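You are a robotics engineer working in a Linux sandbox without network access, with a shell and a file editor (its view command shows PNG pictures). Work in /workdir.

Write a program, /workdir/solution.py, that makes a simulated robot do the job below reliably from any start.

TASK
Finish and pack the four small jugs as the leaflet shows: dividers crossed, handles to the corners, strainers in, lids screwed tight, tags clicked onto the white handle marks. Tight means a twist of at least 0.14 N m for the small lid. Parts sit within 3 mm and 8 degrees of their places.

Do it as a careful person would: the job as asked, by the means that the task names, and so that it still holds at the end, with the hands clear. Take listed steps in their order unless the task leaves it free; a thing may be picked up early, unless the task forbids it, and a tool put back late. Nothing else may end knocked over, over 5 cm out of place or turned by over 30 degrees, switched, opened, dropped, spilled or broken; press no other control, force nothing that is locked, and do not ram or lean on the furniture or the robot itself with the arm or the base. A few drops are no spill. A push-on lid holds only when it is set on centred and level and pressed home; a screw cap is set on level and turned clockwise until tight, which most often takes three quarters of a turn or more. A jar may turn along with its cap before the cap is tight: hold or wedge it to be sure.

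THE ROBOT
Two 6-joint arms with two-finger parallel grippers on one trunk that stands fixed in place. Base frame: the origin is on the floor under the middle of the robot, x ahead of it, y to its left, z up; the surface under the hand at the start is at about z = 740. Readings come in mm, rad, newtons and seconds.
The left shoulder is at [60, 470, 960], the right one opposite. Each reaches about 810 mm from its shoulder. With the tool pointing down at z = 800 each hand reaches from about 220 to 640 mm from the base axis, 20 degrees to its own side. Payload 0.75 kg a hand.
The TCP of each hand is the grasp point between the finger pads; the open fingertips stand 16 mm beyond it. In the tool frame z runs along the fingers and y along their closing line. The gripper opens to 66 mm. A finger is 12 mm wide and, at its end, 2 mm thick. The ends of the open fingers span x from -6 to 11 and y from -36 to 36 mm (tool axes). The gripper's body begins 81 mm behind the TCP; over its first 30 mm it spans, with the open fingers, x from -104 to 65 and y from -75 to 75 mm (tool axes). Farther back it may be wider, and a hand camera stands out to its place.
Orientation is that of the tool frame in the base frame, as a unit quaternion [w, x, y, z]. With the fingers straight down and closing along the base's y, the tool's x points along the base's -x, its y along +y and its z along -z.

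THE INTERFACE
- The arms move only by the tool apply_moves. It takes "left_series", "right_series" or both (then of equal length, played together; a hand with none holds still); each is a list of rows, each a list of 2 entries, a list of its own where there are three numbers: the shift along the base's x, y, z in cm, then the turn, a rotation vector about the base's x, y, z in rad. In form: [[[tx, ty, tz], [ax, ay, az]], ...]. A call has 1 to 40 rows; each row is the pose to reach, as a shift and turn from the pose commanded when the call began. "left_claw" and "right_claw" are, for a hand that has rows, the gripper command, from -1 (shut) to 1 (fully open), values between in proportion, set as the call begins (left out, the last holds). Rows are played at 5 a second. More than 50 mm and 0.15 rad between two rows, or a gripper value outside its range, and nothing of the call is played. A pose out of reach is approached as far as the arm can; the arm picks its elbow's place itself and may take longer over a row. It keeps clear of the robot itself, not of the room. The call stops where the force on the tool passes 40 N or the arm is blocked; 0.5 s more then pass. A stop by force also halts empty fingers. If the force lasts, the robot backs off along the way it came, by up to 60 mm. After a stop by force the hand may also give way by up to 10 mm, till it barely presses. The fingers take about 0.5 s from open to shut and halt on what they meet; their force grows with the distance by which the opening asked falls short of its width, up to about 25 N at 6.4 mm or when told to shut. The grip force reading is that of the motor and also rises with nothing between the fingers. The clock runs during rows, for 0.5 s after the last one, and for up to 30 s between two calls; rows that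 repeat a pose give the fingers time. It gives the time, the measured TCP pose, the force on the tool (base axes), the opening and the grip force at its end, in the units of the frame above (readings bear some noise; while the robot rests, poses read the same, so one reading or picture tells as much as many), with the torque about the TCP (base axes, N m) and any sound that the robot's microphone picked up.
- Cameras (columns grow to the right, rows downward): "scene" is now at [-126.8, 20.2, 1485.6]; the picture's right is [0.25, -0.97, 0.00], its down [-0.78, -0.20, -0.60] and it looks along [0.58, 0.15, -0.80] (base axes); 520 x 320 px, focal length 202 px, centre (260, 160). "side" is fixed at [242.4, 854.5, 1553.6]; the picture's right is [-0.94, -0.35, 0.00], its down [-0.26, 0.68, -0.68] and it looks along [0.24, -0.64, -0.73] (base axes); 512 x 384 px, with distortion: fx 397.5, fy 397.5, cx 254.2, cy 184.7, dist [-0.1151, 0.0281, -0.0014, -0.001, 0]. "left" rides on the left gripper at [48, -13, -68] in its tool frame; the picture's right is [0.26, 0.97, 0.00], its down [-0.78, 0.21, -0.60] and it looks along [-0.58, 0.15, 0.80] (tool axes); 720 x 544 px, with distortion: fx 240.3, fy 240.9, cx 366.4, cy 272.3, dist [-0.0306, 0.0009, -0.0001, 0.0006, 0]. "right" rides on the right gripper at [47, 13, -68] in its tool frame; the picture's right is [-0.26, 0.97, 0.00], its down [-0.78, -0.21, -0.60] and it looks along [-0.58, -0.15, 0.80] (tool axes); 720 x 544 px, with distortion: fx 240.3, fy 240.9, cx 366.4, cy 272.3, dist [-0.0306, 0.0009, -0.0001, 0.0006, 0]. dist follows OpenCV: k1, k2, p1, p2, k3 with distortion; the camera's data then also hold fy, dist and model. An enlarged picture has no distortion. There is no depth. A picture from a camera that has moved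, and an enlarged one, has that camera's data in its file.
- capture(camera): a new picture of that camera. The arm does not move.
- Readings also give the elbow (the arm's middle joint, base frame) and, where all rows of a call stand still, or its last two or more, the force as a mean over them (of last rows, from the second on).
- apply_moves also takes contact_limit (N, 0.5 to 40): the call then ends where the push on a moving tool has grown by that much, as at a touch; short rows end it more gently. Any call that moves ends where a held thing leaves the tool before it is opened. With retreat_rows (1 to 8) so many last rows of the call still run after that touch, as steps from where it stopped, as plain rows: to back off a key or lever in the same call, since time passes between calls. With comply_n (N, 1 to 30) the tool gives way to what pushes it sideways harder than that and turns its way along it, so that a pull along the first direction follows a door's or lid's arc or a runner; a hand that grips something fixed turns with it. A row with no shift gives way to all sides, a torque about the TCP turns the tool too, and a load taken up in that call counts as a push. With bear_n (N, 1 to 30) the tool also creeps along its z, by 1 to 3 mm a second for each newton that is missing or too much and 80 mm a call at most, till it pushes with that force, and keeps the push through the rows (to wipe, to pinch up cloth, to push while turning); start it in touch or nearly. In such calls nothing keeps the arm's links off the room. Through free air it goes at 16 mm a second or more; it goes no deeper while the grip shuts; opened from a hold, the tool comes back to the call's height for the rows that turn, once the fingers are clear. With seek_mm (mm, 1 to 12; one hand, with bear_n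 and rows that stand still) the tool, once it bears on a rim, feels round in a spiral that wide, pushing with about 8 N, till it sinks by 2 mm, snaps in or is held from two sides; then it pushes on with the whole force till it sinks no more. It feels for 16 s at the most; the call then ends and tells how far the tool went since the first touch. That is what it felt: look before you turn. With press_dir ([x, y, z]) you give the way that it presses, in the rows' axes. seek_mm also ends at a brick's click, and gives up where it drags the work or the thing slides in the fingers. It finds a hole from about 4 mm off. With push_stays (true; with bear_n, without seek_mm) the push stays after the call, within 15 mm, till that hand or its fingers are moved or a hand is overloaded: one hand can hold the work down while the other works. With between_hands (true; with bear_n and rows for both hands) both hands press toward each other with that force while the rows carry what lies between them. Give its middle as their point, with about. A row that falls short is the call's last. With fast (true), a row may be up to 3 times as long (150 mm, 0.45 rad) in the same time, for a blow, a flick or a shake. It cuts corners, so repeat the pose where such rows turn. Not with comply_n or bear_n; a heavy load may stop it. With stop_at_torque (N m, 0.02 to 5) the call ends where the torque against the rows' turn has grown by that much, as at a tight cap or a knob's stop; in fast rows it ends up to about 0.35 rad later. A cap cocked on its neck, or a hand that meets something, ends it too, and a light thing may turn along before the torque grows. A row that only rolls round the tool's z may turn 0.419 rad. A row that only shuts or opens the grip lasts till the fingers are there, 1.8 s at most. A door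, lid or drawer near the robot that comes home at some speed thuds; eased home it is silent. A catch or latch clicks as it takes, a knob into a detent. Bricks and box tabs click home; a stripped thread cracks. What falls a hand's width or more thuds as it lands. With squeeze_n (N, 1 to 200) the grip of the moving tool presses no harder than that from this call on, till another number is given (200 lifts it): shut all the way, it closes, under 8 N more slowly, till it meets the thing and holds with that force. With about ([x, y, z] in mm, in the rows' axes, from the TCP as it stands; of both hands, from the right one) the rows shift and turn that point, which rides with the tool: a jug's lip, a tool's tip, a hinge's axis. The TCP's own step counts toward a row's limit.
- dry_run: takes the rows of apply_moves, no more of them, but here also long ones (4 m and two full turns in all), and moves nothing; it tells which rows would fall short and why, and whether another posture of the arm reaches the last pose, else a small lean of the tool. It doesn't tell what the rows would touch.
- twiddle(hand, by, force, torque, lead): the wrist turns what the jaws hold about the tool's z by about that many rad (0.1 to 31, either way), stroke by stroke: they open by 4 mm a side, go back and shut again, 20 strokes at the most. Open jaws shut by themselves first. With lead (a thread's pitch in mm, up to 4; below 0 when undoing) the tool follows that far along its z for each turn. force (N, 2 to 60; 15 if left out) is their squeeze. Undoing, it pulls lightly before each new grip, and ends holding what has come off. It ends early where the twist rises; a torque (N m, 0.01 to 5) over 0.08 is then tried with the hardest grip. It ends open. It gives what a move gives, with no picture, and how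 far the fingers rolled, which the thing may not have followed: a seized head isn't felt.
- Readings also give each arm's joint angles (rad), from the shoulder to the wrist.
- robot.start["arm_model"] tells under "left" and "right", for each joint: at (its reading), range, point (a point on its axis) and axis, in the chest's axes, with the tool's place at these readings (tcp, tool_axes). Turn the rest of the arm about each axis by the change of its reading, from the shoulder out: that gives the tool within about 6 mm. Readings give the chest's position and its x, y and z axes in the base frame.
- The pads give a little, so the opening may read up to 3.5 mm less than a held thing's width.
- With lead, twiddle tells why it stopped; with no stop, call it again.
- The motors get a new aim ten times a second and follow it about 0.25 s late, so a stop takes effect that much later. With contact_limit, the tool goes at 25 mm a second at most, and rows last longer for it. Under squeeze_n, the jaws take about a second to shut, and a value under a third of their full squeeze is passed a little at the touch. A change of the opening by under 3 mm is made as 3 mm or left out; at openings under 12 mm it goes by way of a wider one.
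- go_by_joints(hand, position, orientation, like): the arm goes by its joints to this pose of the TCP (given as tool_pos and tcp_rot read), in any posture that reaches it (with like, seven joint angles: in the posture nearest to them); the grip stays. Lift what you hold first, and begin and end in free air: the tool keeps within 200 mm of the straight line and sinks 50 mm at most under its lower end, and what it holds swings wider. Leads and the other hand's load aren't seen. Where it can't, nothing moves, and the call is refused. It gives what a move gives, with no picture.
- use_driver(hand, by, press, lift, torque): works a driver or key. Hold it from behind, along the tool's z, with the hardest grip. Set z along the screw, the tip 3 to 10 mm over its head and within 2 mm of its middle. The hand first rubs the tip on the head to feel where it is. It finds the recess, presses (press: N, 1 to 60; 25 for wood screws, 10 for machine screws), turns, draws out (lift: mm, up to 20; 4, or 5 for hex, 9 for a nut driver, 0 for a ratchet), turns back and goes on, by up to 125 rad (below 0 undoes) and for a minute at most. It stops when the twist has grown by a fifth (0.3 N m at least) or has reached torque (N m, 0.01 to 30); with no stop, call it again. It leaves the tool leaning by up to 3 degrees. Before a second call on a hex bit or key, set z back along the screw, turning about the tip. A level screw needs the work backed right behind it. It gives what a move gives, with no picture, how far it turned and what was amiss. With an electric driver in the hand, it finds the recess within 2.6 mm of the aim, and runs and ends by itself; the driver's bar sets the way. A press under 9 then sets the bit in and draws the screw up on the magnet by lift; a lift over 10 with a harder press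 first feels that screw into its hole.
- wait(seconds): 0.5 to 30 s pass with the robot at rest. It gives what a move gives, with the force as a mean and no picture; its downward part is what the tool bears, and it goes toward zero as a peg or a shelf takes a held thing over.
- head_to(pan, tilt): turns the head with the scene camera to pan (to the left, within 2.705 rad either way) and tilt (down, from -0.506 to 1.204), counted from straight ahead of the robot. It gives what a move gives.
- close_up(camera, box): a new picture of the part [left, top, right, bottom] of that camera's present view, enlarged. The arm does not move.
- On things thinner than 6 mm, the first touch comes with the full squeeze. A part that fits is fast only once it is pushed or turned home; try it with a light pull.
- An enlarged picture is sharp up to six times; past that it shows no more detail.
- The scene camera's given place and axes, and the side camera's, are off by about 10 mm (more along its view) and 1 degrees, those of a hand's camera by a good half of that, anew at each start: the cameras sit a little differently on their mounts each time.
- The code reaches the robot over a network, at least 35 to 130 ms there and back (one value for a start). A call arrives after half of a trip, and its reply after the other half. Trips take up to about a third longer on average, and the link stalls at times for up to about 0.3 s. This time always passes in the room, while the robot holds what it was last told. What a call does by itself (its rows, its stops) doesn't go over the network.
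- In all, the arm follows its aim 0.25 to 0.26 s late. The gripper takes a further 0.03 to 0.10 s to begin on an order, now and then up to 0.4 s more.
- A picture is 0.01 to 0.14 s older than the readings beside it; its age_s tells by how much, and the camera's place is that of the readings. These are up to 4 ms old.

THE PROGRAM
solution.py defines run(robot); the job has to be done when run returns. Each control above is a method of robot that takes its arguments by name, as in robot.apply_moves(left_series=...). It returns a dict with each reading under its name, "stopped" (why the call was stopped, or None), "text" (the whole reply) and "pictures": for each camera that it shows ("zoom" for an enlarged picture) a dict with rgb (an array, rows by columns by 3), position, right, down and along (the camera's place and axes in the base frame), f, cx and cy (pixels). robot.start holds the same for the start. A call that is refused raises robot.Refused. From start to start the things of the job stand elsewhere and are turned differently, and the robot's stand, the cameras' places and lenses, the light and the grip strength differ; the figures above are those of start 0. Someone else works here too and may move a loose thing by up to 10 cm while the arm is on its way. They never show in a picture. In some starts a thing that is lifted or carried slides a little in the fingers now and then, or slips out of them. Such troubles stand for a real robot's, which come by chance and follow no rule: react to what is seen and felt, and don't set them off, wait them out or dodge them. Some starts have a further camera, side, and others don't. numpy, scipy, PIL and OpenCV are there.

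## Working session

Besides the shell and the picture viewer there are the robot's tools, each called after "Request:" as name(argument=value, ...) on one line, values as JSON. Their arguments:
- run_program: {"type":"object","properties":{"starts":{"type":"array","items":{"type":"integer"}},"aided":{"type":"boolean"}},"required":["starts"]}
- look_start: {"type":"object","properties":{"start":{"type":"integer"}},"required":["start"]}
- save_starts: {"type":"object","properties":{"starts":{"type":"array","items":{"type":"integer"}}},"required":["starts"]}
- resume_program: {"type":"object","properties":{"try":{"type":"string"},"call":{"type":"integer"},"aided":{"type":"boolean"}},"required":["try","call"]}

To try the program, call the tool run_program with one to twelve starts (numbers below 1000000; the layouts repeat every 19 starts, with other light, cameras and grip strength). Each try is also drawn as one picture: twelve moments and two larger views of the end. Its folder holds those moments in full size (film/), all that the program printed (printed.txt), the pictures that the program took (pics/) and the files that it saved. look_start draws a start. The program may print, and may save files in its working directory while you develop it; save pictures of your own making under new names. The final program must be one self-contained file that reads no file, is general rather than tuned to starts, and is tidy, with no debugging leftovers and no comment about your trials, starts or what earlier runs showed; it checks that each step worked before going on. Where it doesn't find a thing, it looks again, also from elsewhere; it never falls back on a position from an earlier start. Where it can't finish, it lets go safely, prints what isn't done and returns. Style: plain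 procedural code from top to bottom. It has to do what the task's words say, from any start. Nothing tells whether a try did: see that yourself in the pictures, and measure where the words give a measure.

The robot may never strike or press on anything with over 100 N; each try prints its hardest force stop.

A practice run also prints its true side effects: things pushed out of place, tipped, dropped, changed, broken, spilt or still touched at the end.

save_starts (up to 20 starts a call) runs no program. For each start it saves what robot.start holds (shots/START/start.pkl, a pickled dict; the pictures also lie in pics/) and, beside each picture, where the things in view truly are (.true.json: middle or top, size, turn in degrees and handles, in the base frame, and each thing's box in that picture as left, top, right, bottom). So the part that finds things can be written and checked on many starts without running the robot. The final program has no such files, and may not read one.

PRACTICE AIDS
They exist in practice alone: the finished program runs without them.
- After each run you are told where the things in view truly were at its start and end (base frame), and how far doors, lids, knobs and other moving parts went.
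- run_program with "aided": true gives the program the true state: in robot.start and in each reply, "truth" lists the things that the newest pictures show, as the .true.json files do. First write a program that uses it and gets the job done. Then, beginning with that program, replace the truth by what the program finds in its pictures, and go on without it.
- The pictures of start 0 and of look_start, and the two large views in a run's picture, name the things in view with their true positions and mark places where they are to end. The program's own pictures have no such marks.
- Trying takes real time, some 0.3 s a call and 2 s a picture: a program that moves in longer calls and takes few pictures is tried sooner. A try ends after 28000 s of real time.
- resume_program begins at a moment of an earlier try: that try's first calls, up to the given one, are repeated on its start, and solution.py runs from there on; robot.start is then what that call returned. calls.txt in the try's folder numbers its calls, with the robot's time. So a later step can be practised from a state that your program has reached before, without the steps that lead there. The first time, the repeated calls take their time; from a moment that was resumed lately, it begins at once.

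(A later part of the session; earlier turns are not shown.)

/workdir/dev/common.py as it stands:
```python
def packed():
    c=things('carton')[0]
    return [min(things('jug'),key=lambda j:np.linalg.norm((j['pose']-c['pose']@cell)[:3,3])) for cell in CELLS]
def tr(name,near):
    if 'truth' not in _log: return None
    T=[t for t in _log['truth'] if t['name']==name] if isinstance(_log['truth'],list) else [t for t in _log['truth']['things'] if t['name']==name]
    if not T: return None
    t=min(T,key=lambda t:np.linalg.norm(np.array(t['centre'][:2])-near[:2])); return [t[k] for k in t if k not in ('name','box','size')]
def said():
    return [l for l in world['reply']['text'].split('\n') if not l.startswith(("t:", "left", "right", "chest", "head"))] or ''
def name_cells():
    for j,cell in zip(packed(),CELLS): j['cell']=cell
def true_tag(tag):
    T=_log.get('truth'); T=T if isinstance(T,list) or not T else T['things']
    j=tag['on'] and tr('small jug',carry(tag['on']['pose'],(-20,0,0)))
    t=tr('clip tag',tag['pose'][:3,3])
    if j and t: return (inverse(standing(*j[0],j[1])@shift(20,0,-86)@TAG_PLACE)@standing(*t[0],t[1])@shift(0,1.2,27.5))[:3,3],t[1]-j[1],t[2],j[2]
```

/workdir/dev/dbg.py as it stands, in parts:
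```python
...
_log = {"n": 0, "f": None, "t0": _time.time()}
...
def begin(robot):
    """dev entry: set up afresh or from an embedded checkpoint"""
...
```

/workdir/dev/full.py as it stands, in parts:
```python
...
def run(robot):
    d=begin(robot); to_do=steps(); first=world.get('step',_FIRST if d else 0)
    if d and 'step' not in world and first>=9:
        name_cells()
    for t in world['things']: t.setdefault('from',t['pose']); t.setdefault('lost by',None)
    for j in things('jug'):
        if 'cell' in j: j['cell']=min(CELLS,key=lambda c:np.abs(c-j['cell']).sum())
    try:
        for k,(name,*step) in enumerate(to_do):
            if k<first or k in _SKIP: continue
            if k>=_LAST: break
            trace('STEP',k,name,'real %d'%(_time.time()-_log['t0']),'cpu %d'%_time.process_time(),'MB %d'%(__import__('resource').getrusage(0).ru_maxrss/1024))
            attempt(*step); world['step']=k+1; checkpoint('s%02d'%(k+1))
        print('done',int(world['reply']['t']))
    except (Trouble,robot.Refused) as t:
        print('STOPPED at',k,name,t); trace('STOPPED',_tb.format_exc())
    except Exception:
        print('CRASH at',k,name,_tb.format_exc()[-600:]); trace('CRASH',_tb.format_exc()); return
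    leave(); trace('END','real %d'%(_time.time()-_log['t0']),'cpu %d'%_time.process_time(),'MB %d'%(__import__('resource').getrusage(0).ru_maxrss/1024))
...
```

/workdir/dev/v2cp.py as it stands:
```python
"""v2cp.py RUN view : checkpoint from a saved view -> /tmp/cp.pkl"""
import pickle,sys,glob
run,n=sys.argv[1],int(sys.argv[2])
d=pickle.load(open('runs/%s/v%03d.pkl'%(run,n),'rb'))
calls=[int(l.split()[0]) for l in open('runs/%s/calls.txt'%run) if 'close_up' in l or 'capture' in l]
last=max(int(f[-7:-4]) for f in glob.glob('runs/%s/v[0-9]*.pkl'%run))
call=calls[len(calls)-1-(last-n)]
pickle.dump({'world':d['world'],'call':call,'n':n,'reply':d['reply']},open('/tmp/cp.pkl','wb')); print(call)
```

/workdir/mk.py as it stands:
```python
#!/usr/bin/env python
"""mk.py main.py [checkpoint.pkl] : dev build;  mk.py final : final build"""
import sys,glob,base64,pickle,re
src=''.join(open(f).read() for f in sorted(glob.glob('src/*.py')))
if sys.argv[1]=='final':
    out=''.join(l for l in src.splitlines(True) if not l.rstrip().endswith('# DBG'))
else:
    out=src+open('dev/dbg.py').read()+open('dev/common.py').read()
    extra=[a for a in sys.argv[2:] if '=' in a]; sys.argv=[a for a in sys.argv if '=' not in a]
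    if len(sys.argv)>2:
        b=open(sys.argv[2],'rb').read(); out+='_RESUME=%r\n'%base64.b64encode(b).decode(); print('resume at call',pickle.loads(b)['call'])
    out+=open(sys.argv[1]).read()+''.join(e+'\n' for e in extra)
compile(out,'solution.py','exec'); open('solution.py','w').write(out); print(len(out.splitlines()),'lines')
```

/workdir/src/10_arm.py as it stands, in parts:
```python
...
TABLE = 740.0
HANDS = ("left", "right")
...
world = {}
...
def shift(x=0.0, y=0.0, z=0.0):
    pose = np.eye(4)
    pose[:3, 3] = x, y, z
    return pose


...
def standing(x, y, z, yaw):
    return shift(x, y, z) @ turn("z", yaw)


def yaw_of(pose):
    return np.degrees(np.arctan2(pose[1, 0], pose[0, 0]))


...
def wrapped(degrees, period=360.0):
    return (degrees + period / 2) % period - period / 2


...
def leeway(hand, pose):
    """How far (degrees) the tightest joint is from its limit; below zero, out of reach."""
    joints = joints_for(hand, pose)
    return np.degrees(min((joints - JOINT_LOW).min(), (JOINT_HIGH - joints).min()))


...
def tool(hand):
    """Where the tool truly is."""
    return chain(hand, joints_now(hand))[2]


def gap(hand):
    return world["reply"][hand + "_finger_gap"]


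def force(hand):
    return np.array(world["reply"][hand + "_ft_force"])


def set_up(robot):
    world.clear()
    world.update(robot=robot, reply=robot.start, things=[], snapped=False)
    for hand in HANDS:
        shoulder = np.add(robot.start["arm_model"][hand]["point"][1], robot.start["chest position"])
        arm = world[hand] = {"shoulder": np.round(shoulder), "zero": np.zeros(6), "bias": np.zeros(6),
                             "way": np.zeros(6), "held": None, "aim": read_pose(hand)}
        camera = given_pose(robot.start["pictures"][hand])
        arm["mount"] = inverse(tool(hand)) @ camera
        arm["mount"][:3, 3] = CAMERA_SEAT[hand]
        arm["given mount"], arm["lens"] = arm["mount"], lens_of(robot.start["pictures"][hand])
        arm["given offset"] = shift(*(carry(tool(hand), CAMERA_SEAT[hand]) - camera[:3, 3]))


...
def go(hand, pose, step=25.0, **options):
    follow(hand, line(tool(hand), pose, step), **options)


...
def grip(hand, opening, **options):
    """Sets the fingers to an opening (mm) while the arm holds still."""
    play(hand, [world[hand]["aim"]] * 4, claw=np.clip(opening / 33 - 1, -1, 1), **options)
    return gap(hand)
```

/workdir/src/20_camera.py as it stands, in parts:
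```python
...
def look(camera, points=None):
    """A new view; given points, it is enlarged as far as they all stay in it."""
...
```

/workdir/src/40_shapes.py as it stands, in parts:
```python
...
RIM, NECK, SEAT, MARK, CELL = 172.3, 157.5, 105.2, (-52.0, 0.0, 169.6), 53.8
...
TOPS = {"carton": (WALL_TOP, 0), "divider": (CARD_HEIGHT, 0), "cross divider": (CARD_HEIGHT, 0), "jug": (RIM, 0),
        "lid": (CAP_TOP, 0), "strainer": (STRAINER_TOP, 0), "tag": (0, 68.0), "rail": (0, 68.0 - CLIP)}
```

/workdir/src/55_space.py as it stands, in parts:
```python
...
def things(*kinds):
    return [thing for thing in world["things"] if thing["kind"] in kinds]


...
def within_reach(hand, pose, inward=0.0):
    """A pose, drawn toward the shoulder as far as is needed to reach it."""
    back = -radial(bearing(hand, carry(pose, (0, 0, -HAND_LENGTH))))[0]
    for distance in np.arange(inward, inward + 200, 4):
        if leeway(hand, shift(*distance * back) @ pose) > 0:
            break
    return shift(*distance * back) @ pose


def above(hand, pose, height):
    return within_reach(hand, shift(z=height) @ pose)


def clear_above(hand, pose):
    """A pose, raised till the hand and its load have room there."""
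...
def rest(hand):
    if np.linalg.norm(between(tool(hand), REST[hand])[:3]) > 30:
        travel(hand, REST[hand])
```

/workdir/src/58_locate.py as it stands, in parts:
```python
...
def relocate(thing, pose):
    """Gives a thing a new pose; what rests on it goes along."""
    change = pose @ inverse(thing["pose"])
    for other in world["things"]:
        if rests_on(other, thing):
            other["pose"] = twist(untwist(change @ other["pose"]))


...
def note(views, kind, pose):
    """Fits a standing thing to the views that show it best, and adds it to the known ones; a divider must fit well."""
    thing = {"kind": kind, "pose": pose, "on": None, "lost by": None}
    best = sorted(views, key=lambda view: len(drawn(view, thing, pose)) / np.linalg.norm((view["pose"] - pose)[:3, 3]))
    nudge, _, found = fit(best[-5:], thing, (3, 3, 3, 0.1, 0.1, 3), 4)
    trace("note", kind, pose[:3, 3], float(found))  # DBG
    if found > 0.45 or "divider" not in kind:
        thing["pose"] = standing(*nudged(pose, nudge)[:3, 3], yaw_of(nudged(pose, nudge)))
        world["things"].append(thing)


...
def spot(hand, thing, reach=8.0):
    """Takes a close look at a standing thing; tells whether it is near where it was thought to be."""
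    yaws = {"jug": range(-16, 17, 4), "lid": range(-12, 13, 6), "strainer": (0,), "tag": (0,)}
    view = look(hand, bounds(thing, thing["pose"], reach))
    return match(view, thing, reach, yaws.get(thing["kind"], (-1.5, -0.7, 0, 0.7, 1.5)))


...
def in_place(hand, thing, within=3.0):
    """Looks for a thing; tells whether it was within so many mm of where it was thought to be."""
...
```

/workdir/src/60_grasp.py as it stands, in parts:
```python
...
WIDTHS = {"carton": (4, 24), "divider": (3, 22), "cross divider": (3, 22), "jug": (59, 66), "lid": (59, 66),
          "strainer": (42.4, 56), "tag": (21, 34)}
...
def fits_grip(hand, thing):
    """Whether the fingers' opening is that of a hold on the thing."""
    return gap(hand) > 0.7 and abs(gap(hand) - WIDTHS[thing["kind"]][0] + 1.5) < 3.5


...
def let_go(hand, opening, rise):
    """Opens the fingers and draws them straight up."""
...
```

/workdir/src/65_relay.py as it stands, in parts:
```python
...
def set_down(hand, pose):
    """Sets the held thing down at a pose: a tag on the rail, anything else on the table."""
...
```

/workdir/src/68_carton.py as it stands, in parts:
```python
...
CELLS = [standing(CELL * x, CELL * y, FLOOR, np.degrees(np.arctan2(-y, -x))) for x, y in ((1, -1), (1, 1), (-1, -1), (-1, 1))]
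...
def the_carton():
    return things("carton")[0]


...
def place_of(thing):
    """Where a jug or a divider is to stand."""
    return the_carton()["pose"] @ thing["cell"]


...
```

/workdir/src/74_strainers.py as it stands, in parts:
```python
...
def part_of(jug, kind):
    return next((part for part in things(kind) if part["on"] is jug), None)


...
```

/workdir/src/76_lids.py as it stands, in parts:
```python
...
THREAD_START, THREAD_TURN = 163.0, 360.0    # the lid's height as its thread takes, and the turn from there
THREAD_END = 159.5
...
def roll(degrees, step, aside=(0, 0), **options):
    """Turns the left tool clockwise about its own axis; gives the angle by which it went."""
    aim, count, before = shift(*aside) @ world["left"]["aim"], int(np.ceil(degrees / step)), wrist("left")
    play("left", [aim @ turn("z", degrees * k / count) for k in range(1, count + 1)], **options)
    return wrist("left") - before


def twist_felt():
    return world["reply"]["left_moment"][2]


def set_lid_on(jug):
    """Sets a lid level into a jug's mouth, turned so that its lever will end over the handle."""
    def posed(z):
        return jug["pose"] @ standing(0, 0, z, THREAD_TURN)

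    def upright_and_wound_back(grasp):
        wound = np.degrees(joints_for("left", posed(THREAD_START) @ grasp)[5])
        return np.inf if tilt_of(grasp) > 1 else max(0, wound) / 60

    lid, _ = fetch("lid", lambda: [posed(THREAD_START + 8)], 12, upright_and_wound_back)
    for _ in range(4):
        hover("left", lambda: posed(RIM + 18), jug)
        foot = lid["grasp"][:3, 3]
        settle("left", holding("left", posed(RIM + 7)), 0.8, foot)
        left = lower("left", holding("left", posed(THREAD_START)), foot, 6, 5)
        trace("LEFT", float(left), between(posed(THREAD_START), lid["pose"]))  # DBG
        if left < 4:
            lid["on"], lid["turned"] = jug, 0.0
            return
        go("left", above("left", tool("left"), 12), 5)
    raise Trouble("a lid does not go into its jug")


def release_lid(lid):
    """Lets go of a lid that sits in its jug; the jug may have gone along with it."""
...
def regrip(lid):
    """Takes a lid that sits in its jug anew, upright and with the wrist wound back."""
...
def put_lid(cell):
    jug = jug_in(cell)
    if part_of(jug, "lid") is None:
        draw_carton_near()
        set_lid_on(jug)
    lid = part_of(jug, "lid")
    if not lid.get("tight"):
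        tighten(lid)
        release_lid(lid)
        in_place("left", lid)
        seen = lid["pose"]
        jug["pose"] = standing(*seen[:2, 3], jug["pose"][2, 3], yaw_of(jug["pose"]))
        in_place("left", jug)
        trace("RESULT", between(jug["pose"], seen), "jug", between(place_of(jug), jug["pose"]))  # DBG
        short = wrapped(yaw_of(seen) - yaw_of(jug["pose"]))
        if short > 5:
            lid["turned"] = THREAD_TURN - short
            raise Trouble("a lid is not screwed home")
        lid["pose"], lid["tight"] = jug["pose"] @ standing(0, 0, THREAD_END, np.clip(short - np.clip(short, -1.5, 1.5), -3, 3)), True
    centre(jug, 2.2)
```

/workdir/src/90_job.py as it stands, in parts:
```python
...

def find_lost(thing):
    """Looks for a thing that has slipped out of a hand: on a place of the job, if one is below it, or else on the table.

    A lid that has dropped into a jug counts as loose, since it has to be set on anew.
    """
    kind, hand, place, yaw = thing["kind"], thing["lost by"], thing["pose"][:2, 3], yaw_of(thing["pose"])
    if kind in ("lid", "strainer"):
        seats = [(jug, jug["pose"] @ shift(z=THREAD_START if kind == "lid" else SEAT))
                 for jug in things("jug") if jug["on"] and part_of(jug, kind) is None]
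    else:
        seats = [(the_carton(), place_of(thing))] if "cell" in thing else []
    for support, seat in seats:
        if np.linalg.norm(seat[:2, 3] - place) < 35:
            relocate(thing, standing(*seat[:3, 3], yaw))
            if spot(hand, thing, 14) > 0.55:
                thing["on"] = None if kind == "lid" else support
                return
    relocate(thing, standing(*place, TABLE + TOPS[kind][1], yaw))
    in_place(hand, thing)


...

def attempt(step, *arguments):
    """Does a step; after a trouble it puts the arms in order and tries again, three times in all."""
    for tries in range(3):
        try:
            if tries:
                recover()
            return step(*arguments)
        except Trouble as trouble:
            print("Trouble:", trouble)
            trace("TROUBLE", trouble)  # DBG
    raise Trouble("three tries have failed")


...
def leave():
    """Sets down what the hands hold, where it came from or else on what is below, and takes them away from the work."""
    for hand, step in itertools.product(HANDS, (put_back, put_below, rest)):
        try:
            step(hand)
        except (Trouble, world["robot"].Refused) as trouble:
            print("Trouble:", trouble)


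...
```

```bash
cd /workdir && grep -v " servo \| fit \| search " runs/063_start48/log.txt | cut -c1-230 | sed -n 8,110p
```

```text
702.3 play left 4 {} at [317.8   36.81 799.74] lag [-0.44 -0.31  4.8  -0.34 -0.93  0.05] F [1.3, -1.2, 3.5] M [0.22, 0.05, -0.01] gap 65.90 0.00 
702.3 view 112 left
702.3 match lid [317.81  36.01 738.36] 37.15 0.01 by [ 0.01  0.   -0.19  0.    0.   -0.08] found 0.84 0.84
704.3 play left 3 {} at [317.33  37.23 788.85] lag [-0.88  0.85  3.28 -0.08 -0.75 -0.2 ] F [-0.3, 0.2, 2.8] M [0.21, 0.05, 0.0] gap 65.90 0.10 
705.3 play left 2 {} at [317.28  37.27 788.59] lag [-1.34  1.74  4.18  0.13 -0.65 -0.39] F [-1.2, 0.5, 2.5] M [0.14, 0.03, 0.01] gap 65.90 0.00 
706.4 play left 2 {} at [317.34  36.51 787.52] lag [-1.63  1.57  3.99  0.13 -0.57 -0.4 ] F [-0.2, 1.1, 3.1] M [0.17, 0.02, -0.05] gap 65.90 0.00 
707.6 play left 3 {} at [317.51  36.53 776.66] lag [-1.76  2.05  3.24  0.29 -0.43 -0.32] F [-1.7, 2.4, 4.0] M [0.16, 0.05, -0.03] gap 65.90 0.00 
708.7 play left 2 {} at [318.72  34.17 772.04] lag [-1.24  0.04  3.46 -0.3  -0.7  -0.28] F [-1.8, 1.6, 1.0] M [-0.02, -0.06, -0.03] gap 65.90 0.10 
708.7 AT lid [ 0.9  -1.84  0.28 -0.66 -0.32 -0.01]
710.4 play left 4 {'squeeze_n': 200, 'left_claw': np.float64(-1.0)} at [318.61  34.32 771.85] lag [-1.34  0.24  3.26 -0.31 -0.59 -0.4 ] F [0.3, 0.9, 3.8] M [0.06, 0.04, -0.01] gap 57.40 32.70 
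712.1 play left 5 {} at [318.38  34.86 801.62] lag [ -5.38   7.39 -15.67   1.87   0.57  -0.27] F [0.0, -0.7, -5.7] M [-0.15, -0.15, -0.01] gap 57.40 33.00 
712.1 route left 31 0 140 5.38 [11, 18]
721.5 play left 32 {} at [520.57 178.48 966.71] lag [ 0.13 -0.88 -1.31  1.77  0.33  0.05] F [1.3, -1.4, 0.9] M [0.0, 0.1, -0.01] gap 0.00 24.20 ['stopped in row 32 (left hand): the held thing left the tool; the commanded pose is n
721.5 TROUBLE the left arm was stopped: stopped in row 32 (left hand): the held thing left the tool; the commanded pose is now the measured one
724.3 play left 4 {'left_claw': np.float64(-0.2727272727272727)} at [520.18 178.65 966.75] lag [-0.4   0.2  -0.1  -0.04  0.16  0.01] F [-4.7, 2.7, -1.8] M [-0.06, -0.24, 0.0] gap 23.90 0.00 
726.1 play left 6 {} at [ 517.46  179.86 1022.54] lag [-0.09 -0.64  2.53 -0.25 -0.07 -0.2 ] F [-13.9, 9.1, -6.2] M [-0.09, -0.12, -0.02] gap 23.90 0.00 
728.4 play right 2 {} at [ 248.21 -436.45 1019.62] lag [ 1.28  0.93  6.89  0.78 -0.22 -0.22] F [4.2, 1.1, 2.5] M [-0.03, -0.1, -0.02] gap 55.50 0.20 
728.4 view 113 left
728.4 match lid [518.27 179.42 907.25] 140.98 0.01 by [ 0.85 -0.08  0.74  0.01 -0.    1.21] found 0.80 0.83
728.4 PLAN lid [518.27 179.42 907.25] 1.69
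728.4 PICK left lid 1.69 [ 0.  -0.  33.4] lean 0.00 yaw -0.00
728.4 route left 24 0 0 0.00 [30, 30]
735.4 play left 25 {'left_claw': 1.0} at [ 516.36  181.46 1013.52] lag [ 0.23 -0.92 -2.62  1.19  2.97  0.15] F [4.2, -2.7, 1.9] M [0.03, 0.18, -0.03] gap 65.90 0.00 
735.4 view 114 left
735.4 match lid [518.21 179.85 907.23] 141.11 0.00 by [-0.05  0.44 -0.02  0.    0.    0.13] found 0.77 0.77
737.6 play left 4 {} at [510.66 185.76 959.47] lag [ 0.11  0.23 -9.09  1.54  3.43  0.35] F [15.1, -9.3, 2.7] M [0.03, 0.18, -0.01] gap 65.90 0.10 
737.6 view 115 left
737.6 match lid [516.46 179.95 907.45] 141.12 0.02 by [-1.75  0.1   0.22 -0.01 -0.02  0.01] found 0.79 0.79
739.6 play left 3 {} at [516.43 179.9  963.18] lag [-1.41  1.31  3.76  0.68  2.18  0.22] F [-12.1, 8.3, -3.7] M [-0.16, -0.1, -0.04] gap 65.90 0.10 
740.9 play left 2 {} at [516.61 179.93 958.1 ] lag [-1.29  1.4   3.24  0.89  2.46  0.2 ] F [-12.7, 8.3, -2.6] M [-0.16, -0.11, -0.05] gap 65.90 0.10 
742.1 play left 3 {} at [516.27 180.18 946.96] lag [-0.04  0.58  4.57  0.83  2.2   0.34] F [5.0, -3.2, 3.2] M [0.05, 0.2, 0.02] gap 65.90 0.10 
743.2 play left 2 {} at [516.57 179.82 940.89] lag [0.43 0.74 4.69 0.87 2.16 0.17] F [5.5, -3.2, 3.2] M [0.12, 0.13, 0.04] gap 65.90 0.10 
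743.2 AT lid [ 0.11 -0.14  0.04  0.12  0.18 -0.19]
744.9 play left 4 {'squeeze_n': 200, 'left_claw': np.float64(-1.0)} at [516.89 180.05 940.51] lag [0.63 0.94 4.39 0.73 2.09 0.17] F [-1.2, 0.8, 3.3] M [-0.24, -0.06, -0.01] gap 57.80 33.10 
746.5 play left 5 {} at [517.5  179.63 969.44] lag [-1.58  1.84 -0.16  1.08  2.59  0.12] F [-13.6, 9.3, -6.6] M [-0.06, -0.16, 0.02] gap 57.80 33.00 
746.5 route left 2 0 0 0.00 [21, 18]
748.0 play left 3 {} at [517.31 178.9  964.05] lag [-0.8   0.51  1.6   1.05  2.47  0.35] F [-5.3, 4.0, -3.0] M [0.0, 0.09, 0.02] gap 57.80 33.00 
748.0 view 116 left
748.0 hold lid pose [517.45 178.58 930.37] 139.52 tilt 1.18 found 0.79
748.0 view 117 left
748.0 match jug [516.23 179.43 739.43] 126.19 0.06 by [ -1.19  -0.07  -4.08  -0.03  -0.05 -13.53] found 0.47 0.47
748.0 route left 4 0 0 0.00 [19, 18]
751.2 play left 5 {} at [518.75 179.86 960.07] lag [-0.08  1.81  0.26  1.61  2.79  0.73] F [-5.8, 4.7, -3.4] M [0.13, 0.15, 0.03] gap 57.80 32.80 
751.2 view 118 left
751.2 hold lid pose [518.95 179.89 926.37] 126.94 tilt 0.70 found 0.80
751.2 view 119 left
751.2 match jug [516.65 182.07 735.42] 122.40 0.03 by [ 0.42  2.64 -4.01 -0.01  0.03 -3.8 ] found 0.51 0.39
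753.8 play left 3 {} at [515.68 182.25 944.74] lag [ -0.37   0.52 -14.42   2.55   3.7    0.44] F [17.8, -10.7, -1.4] M [0.17, 0.09, 0.05] gap 57.80 33.20 
754.8 play left 2 {} at [516.81 182.89 944.98] lag [ -0.01   1.05 -14.3    2.54   3.65   0.42] F [17.5, -10.2, -1.3] M [0.23, 0.14, 0.01] gap 57.80 33.10 
755.9 play left 2 {} at [516.24 183.22 941.89] lag [ -0.55   1.83 -11.21   2.48   3.52   0.46] F [15.0, -9.3, 1.1] M [0.26, 0.16, 0.01] gap 57.80 32.60 
757.3 play left 4 {} at [516.83 183.05 941.84] lag [-1.45  4.24  4.68  1.67  2.41  0.64] F [-0.7, 1.0, 6.9] M [0.13, 0.53, 0.05] gap 57.80 32.80 
758.4 play left 2 {} at [517.46 182.88 941.72] lag [-0.85  4.14  7.48  1.57  2.21  0.64] F [5.7, -2.5, 13.8] M [0.04, 0.67, 0.06] gap 57.80 32.90 
759.2 play left 1 {} at [517.69 183.3  941.83] lag [ -0.33   2.26 -11.3    2.36   3.43   0.23] F [15.0, -9.4, 2.0] M [0.23, 0.32, 0.01] gap 57.80 32.80 
759.2 LEFT 9.57 [ 1.18  0.79  9.69 -0.49 -0.65 -0.09]
760.7 play left 4 {} at [518.66 182.92 955.65] lag [ -1.26   2.55 -10.24   2.28   3.39   0.35] F [-5.4, 3.1, -6.2] M [0.04, -0.17, 0.02] gap 57.80 33.00 
760.7 route left 2 0 0 0.00 [14, 18]
762.2 play left 3 {} at [517.56 181.39 955.16] lag [-0.57  2.28  0.53  1.52  2.41  0.13] F [-14.4, 8.8, -6.5] M [-0.13, -0.11, -0.05] gap 57.80 32.30 
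762.2 view 120 left
762.2 hold lid pose [516.8  181.55 921.41] 121.87 tilt 1.30 found 0.84
762.2 view 121 left
762.2 match jug [516.65 182.07 735.42] 122.40 0.00 by [0. 0. 0. 0. 0. 0.] found 0.00 0.34
762.2 view 122 left
762.2 match carton [460.33 229.62 739.37] 4.17 0.01 by [ 0.94 -0.35 -0.01  0.01  0.01 -0.15] found 0.94 0.94
762.2 view 123 left
762.2 match jug [517.47 181.58 735.42] 122.25 0.00 by [0. 0. 0. 0. 0. 0.] found 0.00 0.42
762.2 TROUBLE a jug is not where it was put
767.3 play left 3 {} at [518.94 180.64 969.21] lag [-0.37  2.2  -0.52  1.61  2.56  0.16] F [-12.6, 8.8, -5.4] M [-0.07, -0.12, -0.04] gap 57.80 33.10 
769.5 play right 2 {} at [ 246.32 -436.6  1018.42] lag [ 1.27  0.9   6.77  0.75 -0.26 -0.19] F [3.6, 1.0, 2.5] M [-0.02, -0.07, 0.01] gap 55.50 0.00 
769.5 route left 2 0 0 0.00 [27, 18]
771.0 play left 3 {} at [516.3  181.9  953.64] lag [  1.39   0.39 -13.74   2.29   3.88   0.04] F [17.3, -10.3, -0.3] M [0.05, 0.18, 0.02] gap 57.80 33.30 
771.0 view 124 left
771.0 hold lid pose [515.68 182.04 919.49] 122.19 tilt 0.89 found 0.83
771.0 view 125 left
771.0 match jug [513.04 184.38 731.35] 118.61 0.02 by [-4.43  2.8  -4.07 -0.    0.02 -3.64] found 0.52 0.40
771.0 route left 2 0 0 0.00 [16, 18]
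773.7 play left 3 {} at [511.05 185.35 954.97] lag [  0.13   0.39 -13.36   2.31   3.72   0.44] F [15.7, -11.4, -0.8] M [0.03, 0.19, 0.0] gap 57.80 32.50 
773.7 view 126 left
773.7 hold lid pose [510.83 184.91 921.24] 118.66 tilt 0.18 found 0.81
773.7 view 127 left
773.7 match jug [513.04 184.38 731.35] 118.61 0.00 by [0. 0. 0. 0. 0. 0.] found 0.00 0.44
773.7 view 128 left
773.7 match carton [460.01 229.56 739.37] 4.17 0.01 by [-0.32 -0.06 -0.    0.    0.    0.  ] found 0.98 0.98
773.7 view 129 left
773.7 match jug [508.84 187.35 731.31] 115.44 0.01 by [-3.88  3.02 -0.04  0.    0.01 -3.17] found 0.46 0.45
773.7 route left 2 0 0 0.00 [18, 18]
777.8 play left 3 {} at [509.22 186.84 955.72] lag [  0.92  -0.32 -12.47   2.3    3.6    0.82] F [16.2, -10.6, -1.2] M [-0.06, 0.14, 0.02] gap 57.80 33.00 
777.8 view 130 left
777.8 hold lid pose [508.88 186.76 921.93] 115.45 tilt 0.30 found 0.86
777.8 view 131 left
777.8 match jug [508.84 187.35 731.31] 115.44 0.00 by [0. 0. 0. 0. 0. 0.] found 0.00 0.31
777.8 view 132 left
777.8 match carton [459.95 229.88 739.36] 4.20 0.00 by [-0.07  0.32 -0.01 -0.   -0.    0.03] found 0.98 0.98
777.8 view 133 left
777.8 match jug [508.79 187.69 731.3 ] 115.47 0.00 by [0. 0. 0. 0. 0. 0.] found 0.00 0.41
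777.8 TROUBLE a jug is not where it was put
777.8 STOPPED Traceback (most recent call last):
  File "solution.py", line 2397, in run
    attempt(*step); world['step']=k+1; checkpoint('s%02d'%(k+1))
    ~~~~~~~^^^^^^^
  File "solution.py", line 2250, in attempt
    raise Trouble("three tries have failed")
<run_path>.Trouble: three tries have failed
```

View /workdir/runs/063_start48/film.png

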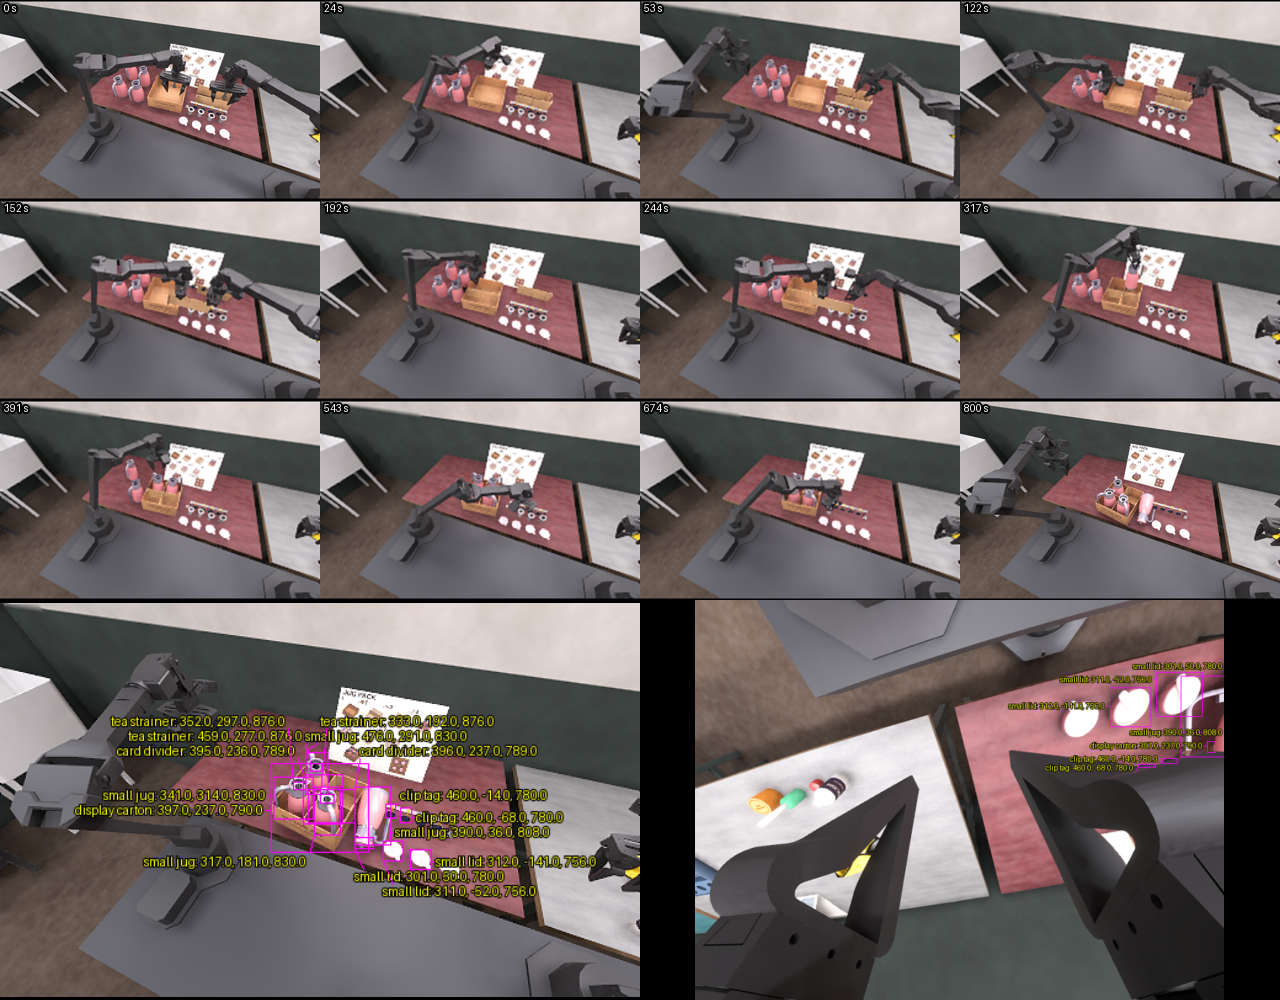

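```bash
cd /workdir && python dev/v2cp.py 063_start48 115 && cp /tmp/cp.pkl /tmp/cp_lid.pkl && cat > dev/x_lid.py <<'E'
def tr(label):
    v=look("left"); T=world["reply"].get("truth") or _log.get("truth"); T=_log.get("truth"); T=T if isinstance(T,list) else T["things"]
    p=tool("left")[:3,3]
    near=lambda name: min([x for x in T if x["name"]==name] or [None],key=lambda x:x and np.linalg.norm(np.array(x["centre"])[:2]-p[:2]))
    j,l=near("small jug"),near("small lid")
    print(label,"tool",p.round(1),"F",force("left"),"M",twist_felt(),"jug",j["centre"],j["yaw"],"lid",l and (l["centre"],l["yaw"]))
def run(robot):
    d=begin(robot)
    for t in world['things']: t.setdefault('from',t['pose']); t.setdefault('lost by',None)
    lid=[t for t in things("lid") if t["lost by"]][0]
    tr("start")
    regrip(lid); tr("held")
    for k in range(2):
        roll(-15,5); tr("back")
    for k in range(3):
        go("left",above("left",tool("left"),6),4); tr("up")
E
python mk.py dev/x_lid.py /tmp/cp_lid.pkl
```

```text
442
resume at call 442
2395 lines
```

Request:
resume_program(try="063_start48", call=442, aided=true)

```text
start 48: the program crashed; ended at 753 s after 12 calls; force stops 0; side effects: fin lid is still touched; picture: runs/064_start48/film.png
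truly, at the start (base frame, mm): 
truly, at the end (base frame, mm): display carton middle [457.0, 235.0, 790.0], turned -85.0 degrees; card divider middle [456.0, 236.0, 789.0], turned -86.0 degrees; card divider middle [456.0, 236.0, 789.0], turned 5.0 degrees; small jug middle [395.0, 162.0, 830.0], turned 50.0 degrees; small jug middle [519.0, 309.0, 830.0], turned -130.0 degrees; tea strainer middle [506.0, 292.0, 876.0], turned -174.0 degrees; small jug middle [530.0, 177.0, 830.0], turned 136.0 degrees; tea strainer middle [407.0, 177.0, 876.0], turned -123.0 degrees; small jug middle [383.0, 297.0, 830.0], turned -40.0 degrees; tea strainer middle [398.0, 284.0, 876.0], turned 102.0 degrees; small lid middle [520.0, 186.0, 924.0], turned 136.0 degrees; clip tag middle [460.0, -14.0, 780.0], turned -90.0 degrees; small lid middle [311.0, -52.0, 756.0], turned 32.0 degrees; clip tag middle [460.0, -68.0, 780.0], turned -90.0 degrees; small lid middle [312.0, -141.0, 756.0], turned 43.0 degrees; clip tag middle [460.0, -122.0, 780.0], turned -90.0 degrees
start tool [510.7 185.8 959.5] F [15.1 -9.3  2.7] M -0.01 jug [530.0, 177.0, 830.0] 136.0 lid ([520.0, 186.0, 924.0], 136.0)
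held tool [517.4 184.8 940. ] F [-3.9  2.2  0.6] M 0.03 jug [530.0, 177.0, 830.0] 136.0 lid ([520.0, 186.0, 924.0], 136.0)
Traceback (most recent call last):
  File "solution.py", line 2393, in run
    roll(-15,5); tr("back")
    ~~~~^^^^^^^
  File "solution.py", line 1984, in roll
    play("left", [aim @ turn("z", degrees * k / count) for k in range(1, count + 1)], **options)
    ~~~~^^^^^^^^^^^^^^^^^^^^^^^^^^^^^^^^^^^^^^^^^^^^^^^^^^^^^^^^^^^^^^^^^^^^^^^^^^^^^^^^^^^^^^^^
  File "solution.py", line 244, in play
    world["reply"] = world["robot"].apply_moves(**{hand + "_series": rows}, **options)
                     ~~~~~~~~~~~~~~~~~~~~~~~~~~^^^^^^^^^^^^^^^^^^^^^^^^^^^^^^^^^^^^^^^
  File "solution.py", line 2335, in call
    _watch(); r = f(**kw); _log["call"] = _log.get("call", 0) + 1
                  ~^^^^^^
Refused: the rows must be a list of 1 to 40 entries
```

```bash
cd /workdir && sed -i 's/int(np.ceil(degrees \/ step))/int(np.ceil(abs(degrees) \/ step))/' src/76_lids.py && python mk.py dev/x_lid.py /tmp/cp_lid.pkl
```

```text
resume at call 442
2395 lines
```

Request:
resume_program(try="063_start48", call=442, aided=true)

```text
start 48: the program crashed; ended at 783 s after 21 calls; force stops 0; side effects: fin lid is still touched; picture: runs/065_start48/film.png
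truly, at the start (base frame, mm): 
truly, at the end (base frame, mm): display carton middle [408.0, 258.0, 790.0], turned -91.0 degrees; card divider middle [407.0, 259.0, 789.0], turned -94.0 degrees; card divider middle [406.0, 259.0, 789.0], turned -5.0 degrees; small jug middle [342.0, 200.0, 830.0], turned 67.0 degrees; tea strainer middle [479.0, 193.0, 876.0], turned -81.0 degrees; small jug middle [479.0, 325.0, 830.0], turned -136.0 degrees; tea strainer middle [465.0, 309.0, 876.0], turned 180.0 degrees; small jug middle [501.0, 189.0, 830.0], turned 169.0 degrees; tea strainer middle [350.0, 219.0, 876.0], turned -106.0 degrees; small jug middle [344.0, 332.0, 830.0], turned -37.0 degrees; tea strainer middle [361.0, 318.0, 876.0], turned 105.0 degrees; small lid middle [133.0, 424.0, 954.0], turned 172.0 degrees; clip tag middle [460.0, -14.0, 780.0], turned -90.0 degrees; small lid middle [311.0, -52.0, 756.0], turned 32.0 degrees; clip tag middle [460.0, -68.0, 780.0], turned -90.0 degrees; small lid middle [312.0, -141.0, 756.0], turned 43.0 degrees
start tool [510.7 185.8 959.5] F [15.1 -9.3  2.7] M -0.01 jug [530.0, 177.0, 830.0] 136.0 lid ([520.0, 186.0, 924.0], 136.0)
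held tool [517.2 184.6 941.5] F [13.  -7.2  3.9] M -0.01 jug [530.0, 176.0, 830.0] 136.0 lid ([520.0, 185.0, 924.0], 136.0)
back tool [514.5 182.6 941.7] F [-0.5  0.8  0.9] M -0.11 jug [529.0, 178.0, 830.0] 147.0 lid ([518.0, 185.0, 924.0], 150.0)
back tool [507.6 172.  941.5] F [ 0.3 -3.8  0.4] M -0.21 jug [524.0, 171.0, 830.0] 160.0 lid ([513.0, 176.0, 924.0], 163.0)
up tool [344.4 278.  949.7] F [ 7.  -6.1  1.6] M -0.03 jug [342.0, 335.0, 831.0] -38.0 lid ([350.0, 279.0, 935.0], 167.0)
up tool [182.  389.5 958.1] F [ 5.  -3.   1.1] M -0.02 jug [344.0, 332.0, 830.0] -37.0 lid ([187.0, 389.0, 940.0], 166.0)
Traceback (most recent call last):
  File "solution.py", line 2395, in run
    go("left",above("left",tool("left"),6),4); tr("up")
    ~~^^^^^^^^^^^^^^^^^^^^^^^^^^^^^^^^^^^^^^^
  File "solution.py", line 319, in go
    follow(hand, line(tool(hand), pose, step), **options)
    ~~~~~~^^^^^^^^^^^^^^^^^^^^^^^^^^^^^^^^^^^^^^^^^^^^^^^
  File "solution.py", line 290, in follow
    raise Trouble("the %s arm was stopped: %s" % (hand, stopped))
<run_path>.Trouble: the left arm was stopped: it fell short
```

```bash
cd /workdir && cp /tmp/src_bak_061/65_relay.py /tmp/src_bak_061/60_grasp.py /tmp/src_bak_061/76_lids.py src/ && python - <<'E'
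p='src/58_locate.py'; s=open(p).read()
s=s.replace('''"on": None, "lost by": None}''','''"on": None}''')
open(p,'w').write(s)

p='src/10_arm.py'; s=open(p).read()
s=s.replace('things=[], snapped=False','things=[], lost=[], snapped=False')
open(p,'w').write(s)

p='src/55_space.py'; s=open(p).read()
s=s.replace('''    """A pose, drawn toward the shoulder as far as is needed to reach it."""''','''    """A pose, drawn toward the shoulder as far as is needed to reach it, if that helps."""''')
s=s.replace('''        if leeway(hand, shift(*distance * back) @ pose) > 0:
            break
    return shift(*distance * back) @ pose
''','''        if leeway(hand, shift(*distance * back) @ pose) > 0:
            return shift(*distance * back) @ pose
    return shift(*inward * back) @ pose
''')
open(p,'w').write(s)

p='src/76_lids.py'; s=open(p).read()
s=s.replace('''            lid["on"], lid["turned"] = jug, 0.0
''','''            lid.update(on=jug, turned=0.0, askew=0.0)
''')
s=s.replace('''        short = wrapped(yaw_of(seen) - yaw_of(jug["pose"]))
''','''        short = wrapped(yaw_of(seen) - yaw_of(jug["pose"]) - lid["askew"])
''')
s=s.replace('''        lid["pose"], lid["tight"] = jug["pose"] @ standing(0, 0, THREAD_END, np.clip(short - np.clip(short, -1.5, 1.5), -3, 3)), True
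''','''        yaw = lid["askew"] + np.clip(short - np.clip(short, -1.5, 1.5), -3, 3)
        lid.update(pose=jug["pose"] @ standing(0, 0, THREAD_END, yaw), tight=True)
''')
open(p,'w').write(s)

p='src/90_job.py'; s=open(p).read()
a=s.index('def find_lost'); b=s.index('def attempt')
s=s[:a]+'''def find_lost(hand, thing):
    """Looks for a thing that has slipped out of a hand: on a place of the job, if one is below it, or else on the table."""
    kind, place, yaw = thing["kind"], thing["pose"][:2, 3], yaw_of(thing["pose"])
    if kind in ("lid", "strainer"):
        seats = [(jug, jug["pose"] @ shift(z=THREAD_START if kind == "lid" else SEAT))
                 for jug in things("jug") if jug["on"] and part_of(jug, kind) is None]
    else:
        seats = [(the_carton(), place_of(thing))] if "cell" in thing else []
    for support, seat in seats:
        if np.linalg.norm(seat[:2, 3] - place) < 35:
            relocate(thing, standing(*seat[:3, 3], yaw))
            if spot(hand, thing, 14) > 0.55:
                thing["on"] = support
                if kind == "lid":
                    thing.update(turned=0.0, askew=yaw_of(thing["pose"]) - yaw_of(seat))
                return
    relocate(thing, standing(*place, TABLE + TOPS[kind][1], yaw))
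    in_place(hand, thing)


def lift_clear(hand):
    """Sees what a hand still holds, lets go of what is on its place already, and lifts the hand clear."""
    world["reply"] = world["robot"].wait(seconds=0.5)
    thing = world[hand]["held"]
    if thing and not fits_grip(hand, thing):
        world[hand]["held"] = None
        if thing["on"] is None:
            world["lost"].append((hand, thing))
    elif thing and thing["kind"] == "lid" and thing["on"]:
        release_lid(thing)
    elif thing and (thing["kind"] == "carton" or thing["on"]):
        let_go(hand, WIDTHS[thing["kind"]][1], 60)
    if world[hand]["held"] is None and gap(hand) < 20:
        grip(hand, 24)
    go(hand, clear_above(hand, tool(hand)), 10)


def recover():
    """Puts the arms in order after a trouble, and looks for what they have lost."""
    for hand in HANDS:
        lift_clear(hand)
    while world["lost"]:
        find_lost(*world["lost"][0])
        world["lost"].pop(0)
    thing = world["right"]["held"]
    if thing and "divider" not in thing["kind"]:
        set_down("right", thing["from"])
    if world["right"]["held"] is None:
        rest("right")


'''+s[b:]
s=s.replace('itertools.product(HANDS, (put_back, put_below, rest))','itertools.product(HANDS, (lift_clear, put_back, put_below, rest))')
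open(p,'w').write(s)
E
sed -i "s/; t.setdefault('lost by',None)/; t.setdefault('askew',0.0)/; s/    d=begin(robot); to_do/    d=begin(robot); world.setdefault('lost',[]); to_do/" dev/full.py; diff /tmp/src_bak_061/90_job.py src/90_job.py | head -5; python mk.py dev/full.py runs/061_start48/cp_s13.pkl '_LAST=14' '_LIMIT=9000'
```

```text
4a5,41
> def find_lost(hand, thing):
>     """Looks for a thing that has slipped out of a hand: on a place of the job, if one is below it, or else on the table."""
>     kind, place, yaw = thing["kind"], thing["pose"][:2, 3], yaw_of(thing["pose"])
>     if kind in ("lid", "strainer"):
resume at call 420
2413 lines
```

Request:
resume_program(try="061_start48", call=420, aided=true)

```text
start 48: the program ran to its end; ended at 829 s after 95 calls; force stops 0; side effects: none; picture: runs/066_start48/film.png
truly, at the start (base frame, mm): 
truly, at the end (base frame, mm): display carton middle [457.0, 235.0, 790.0], turned -85.0 degrees; card divider middle [456.0, 236.0, 789.0], turned -86.0 degrees; card divider middle [456.0, 236.0, 789.0], turned 5.0 degrees; small jug middle [395.0, 162.0, 830.0], turned 50.0 degrees; small jug middle [519.0, 308.0, 830.0], turned -130.0 degrees; tea strainer middle [506.0, 292.0, 876.0], turned -174.0 degrees; small jug middle [532.0, 173.0, 830.0], turned 140.0 degrees; tea strainer middle [407.0, 177.0, 876.0], turned -123.0 degrees; small jug middle [383.0, 296.0, 830.0], turned -40.0 degrees; tea strainer middle [399.0, 283.0, 876.0], turned 102.0 degrees; small lid middle [522.0, 181.0, 920.0], turned 139.0 degrees; clip tag middle [460.0, -14.0, 780.0], turned -90.0 degrees; small lid middle [311.0, -52.0, 756.0], turned 32.0 degrees; clip tag middle [460.0, -68.0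, 780.0], turned -90.0 degrees; small lid middle [312.0, -141.0, 756.0], turned 43.0 degrees; clip tag middle [460.0, -122.0, 780.0], turned -90.0 degrees
done 819
```

```bash
cd /workdir && grep "TROUBLE\|match\|RESULT\|OFF\|TURN\|hold" runs/066_start48/log.txt | cut -c1-170 | head -50; cat runs/066_start48/printed.txt
```

```text
700.3 match lid [317.87  36.2  738.71] 37.29 0.01 by [-0.24 -0.43 -0.72 -0.    0.01 -0.16] found 0.88 0.88
702.3 match lid [317.77  36.22 738.39] 37.17 0.01 by [-0.1   0.03 -0.33  0.01  0.01 -0.12] found 0.85 0.85
720.4 hold lid pose [519.01 177.64 932.9 ] 139.79 tilt 2.53 found 0.81
720.4 match jug [517.56 179.69 743.53] 139.51 0.03 by [ 0.14  0.19  0.02  0.02 -0.02 -0.21] found 0.79 0.79
734.5 TURN 59.78 twist 0.08 Fz 14.10 [-0.87  3.16] [-0.45  1.13]
737.9 TURN 119.15 twist 0.05 Fz 8.20 [1.05 4.17] [ 0.11 -0.44]
741.2 TURN 178.94 twist 0.00 Fz 3.10 [2.66 3.65] [-0.34 -2.84]
753.3 match lid [518.1 182.7 905. ] -37.70 0.01 by [-1.65 -1.31 -0.04  0.   -0.01 -0.2 ] found 0.87 0.87
755.4 match lid [518.29 181.95 905.62] -38.08 0.02 by [ 0.19 -0.75  0.62  0.02  0.01 -0.38] found 0.82 0.82
765.7 TURN 237.95 twist 0.07 Fz 15.60 [0.2  1.16] [-0.5  -1.28]
769.0 TURN 297.86 twist 0.07 Fz 9.70 [-0.79  2.15] [-0.8  -2.47]
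771.8 TURN 334.28 twist 0.03 Fz 4.90 [-1.23  2.34] [-0.89 -3.96]
773.9 TURN 337.27 twist 0.05 Fz 10.90 [-0.32  1.38] [-0.86 -5.23]
774.9 TURN 341.39 twist 0.08 Fz 11.10 [-0.16  1.15] [-0.86 -5.23]
776.0 TURN 345.15 twist 0.09 Fz 10.10 [-0.18  1.05] [-0.86 -5.23]
777.1 TURN 348.88 twist 0.08 Fz 9.60 [-0.22  0.97] [-0.86 -5.23]
778.1 TURN 352.76 twist 0.15 Fz 13.60 [-0.11  1.17] [-0.86 -5.23]
779.1 TURN 356.69 twist 0.23 Fz 13.90 [-0.04  1.24] [-0.86 -5.23]
780.0 TURN 358.30 twist 0.27 Fz 10.40 [0.11 1.26] [-1.31 -5.83]
780.9 TURN 360.06 twist 0.22 Fz 11.50 [0.42 1.58] [-1.83 -6.45]
781.7 TURN 362.00 twist 0.21 Fz 15.40 [0.47 1.79] [-2.62 -7.  ]
782.8 TURN 363.77 twist 0.30 Fz 15.50 [0.15 1.99] [-3.41 -7.  ]
783.6 TURN 365.69 twist 0.30 Fz 15.60 [0.06 2.11] [-3.99 -7.  ]
784.6 TURN 367.60 twist 0.23 Fz 16.20 [-0.16  2.25] [-4.49 -7.  ]
785.5 TURN 369.67 twist 0.23 Fz 10.90 [-0.2   2.43] [-4.87 -7.  ]
786.4 TURN 371.05 twist 0.38 Fz 11.80 [-0.08  2.48] [-5.22 -7.  ]
790.2 match lid [516.29 182.9  902.86] 132.39 0.01 by [-0.72  0.06 -0.66  0.01 -0.    0.92] found 0.76 0.77
790.2 match jug [516.28 183.43 743.74] 134.15 0.07 by [-0.01  0.52  0.21  0.04  0.06  5.69] found 0.66 0.66
790.2 RESULT [  0.01  -0.52 159.12   0.     0.    -1.76] jug [-0.81  3.06  0.36  0.    0.   -5.16]
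790.2 match carton [460.13 229.65 739.57] 4.17 0.02 by [ 0.73 -0.31  0.19  0.    0.02 -0.14] found 0.97 0.97
790.2 match jug [516.18 183.48 743.71] 133.72 0.11 by [-0.71  0.51 -0.23  0.11  0.   -0.29] found 0.74 0.74
790.2 OFF jug [ 3.48 -1.72  0.14] -5.45
794.5 match jug [516.1  183.45 743.6 ] 133.54 0.09 by [-0.08 -0.03 -0.11  0.09 -0.01 -0.18] found 0.71 0.71
796.5 match jug [516.05 183.53 743.37] 133.48 0.09 by [-0.06  0.07 -0.24  0.09 -0.02 -0.06] found 0.78 0.78
809.2 hold jug pose [515.18 184.2  751.72] 133.41 tilt 0.33 found 0.69
819.6 match carton [460.62 229.72 739.61] 4.12 0.00 by [ 0.49  0.07  0.04 -0.   -0.   -0.05] found 0.97 0.97
819.6 match jug [518.74 180.37 743.88] 138.81 0.08 by [ 0.28 -0.01  0.27  0.08 -0.01 -0.12] found 0.76 0.76
819.6 OFF jug [-0.16 -0.72  0.27] -0.31
done 819
```

```bash
cd /workdir && python dev/v2cp.py 063_start48 113 && cat > dev/x_lid2.py <<'E'
def run(robot):
    d=begin(robot)
    for j in things('jug'): j['cell']=min(CELLS,key=lambda c:np.abs(c-j['cell']).sum())
    lid=[t for t in things("lid") if t.get("lost by")][0]
    world["lost"]=[("left",lid)]
    recover(); print(lid["on"] is not None, lid.get("askew"))
    attempt(put_lid,CELLS[0]); leave(); print("done")
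E
python mk.py dev/x_lid2.py /tmp/cp.pkl
```

```text
438
resume at call 438
2392 lines
```

Request:
resume_program(try="063_start48", call=438, aided=true)

```text
start 48: the program crashed; ended at 756 s after 21 calls; force stops 0; side effects: fin lid is still touched; picture: runs/067_start48/film.png
truly, at the start (base frame, mm): 
truly, at the end (base frame, mm): display carton middle [457.0, 235.0, 790.0], turned -85.0 degrees; card divider middle [456.0, 236.0, 789.0], turned -86.0 degrees; card divider middle [456.0, 236.0, 789.0], turned 5.0 degrees; small jug middle [395.0, 162.0, 830.0], turned 50.0 degrees; tea strainer middle [514.0, 186.0, 876.0], turned -111.0 degrees; small jug middle [519.0, 309.0, 830.0], turned -130.0 degrees; tea strainer middle [506.0, 292.0, 876.0], turned -174.0 degrees; small jug middle [530.0, 173.0, 830.0], turned 140.0 degrees; tea strainer middle [407.0, 177.0, 876.0], turned -123.0 degrees; small jug middle [383.0, 297.0, 830.0], turned -40.0 degrees; tea strainer middle [398.0, 284.0, 876.0], turned 102.0 degrees; small lid middle [515.0, 181.0, 950.0], turned 55.0 degrees; clip tag middle [460.0, -14.0, 780.0], turned -90.0 degrees; small lid middle [311.0, -52.0, 756.0], turned 32.0 degrees; clip tag middle [460.0, -68.0, 780.0], turned -90.0 degrees; small lid middle [312.0, -141.0, 756.0], turned 43.0 degrees
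Traceback (most recent call last):
  File "solution.py", line 2391, in run
    recover(); print(lid["on"] is not None, lid.get("askew"))
    ~~~~~~~^^
  File "solution.py", line 2237, in recover
    find_lost(*world["lost"][0])
    ~~~~~~~~~^^^^^^^^^^^^^^^^^^^
  File "solution.py", line 2212, in find_lost
    in_place(hand, thing)
    ~~~~~~~~^^^^^^^^^^^^^
  File "solution.py", line 1346, in in_place
    find_again(hand, thing)
    ~~~~~~~~~~^^^^^^^^^^^^^
  File "solution.py", line 1336, in find_again
    raise Trouble("a %s is not to be found" % kind)
<run_path>.Trouble: a lid is not to be found
```

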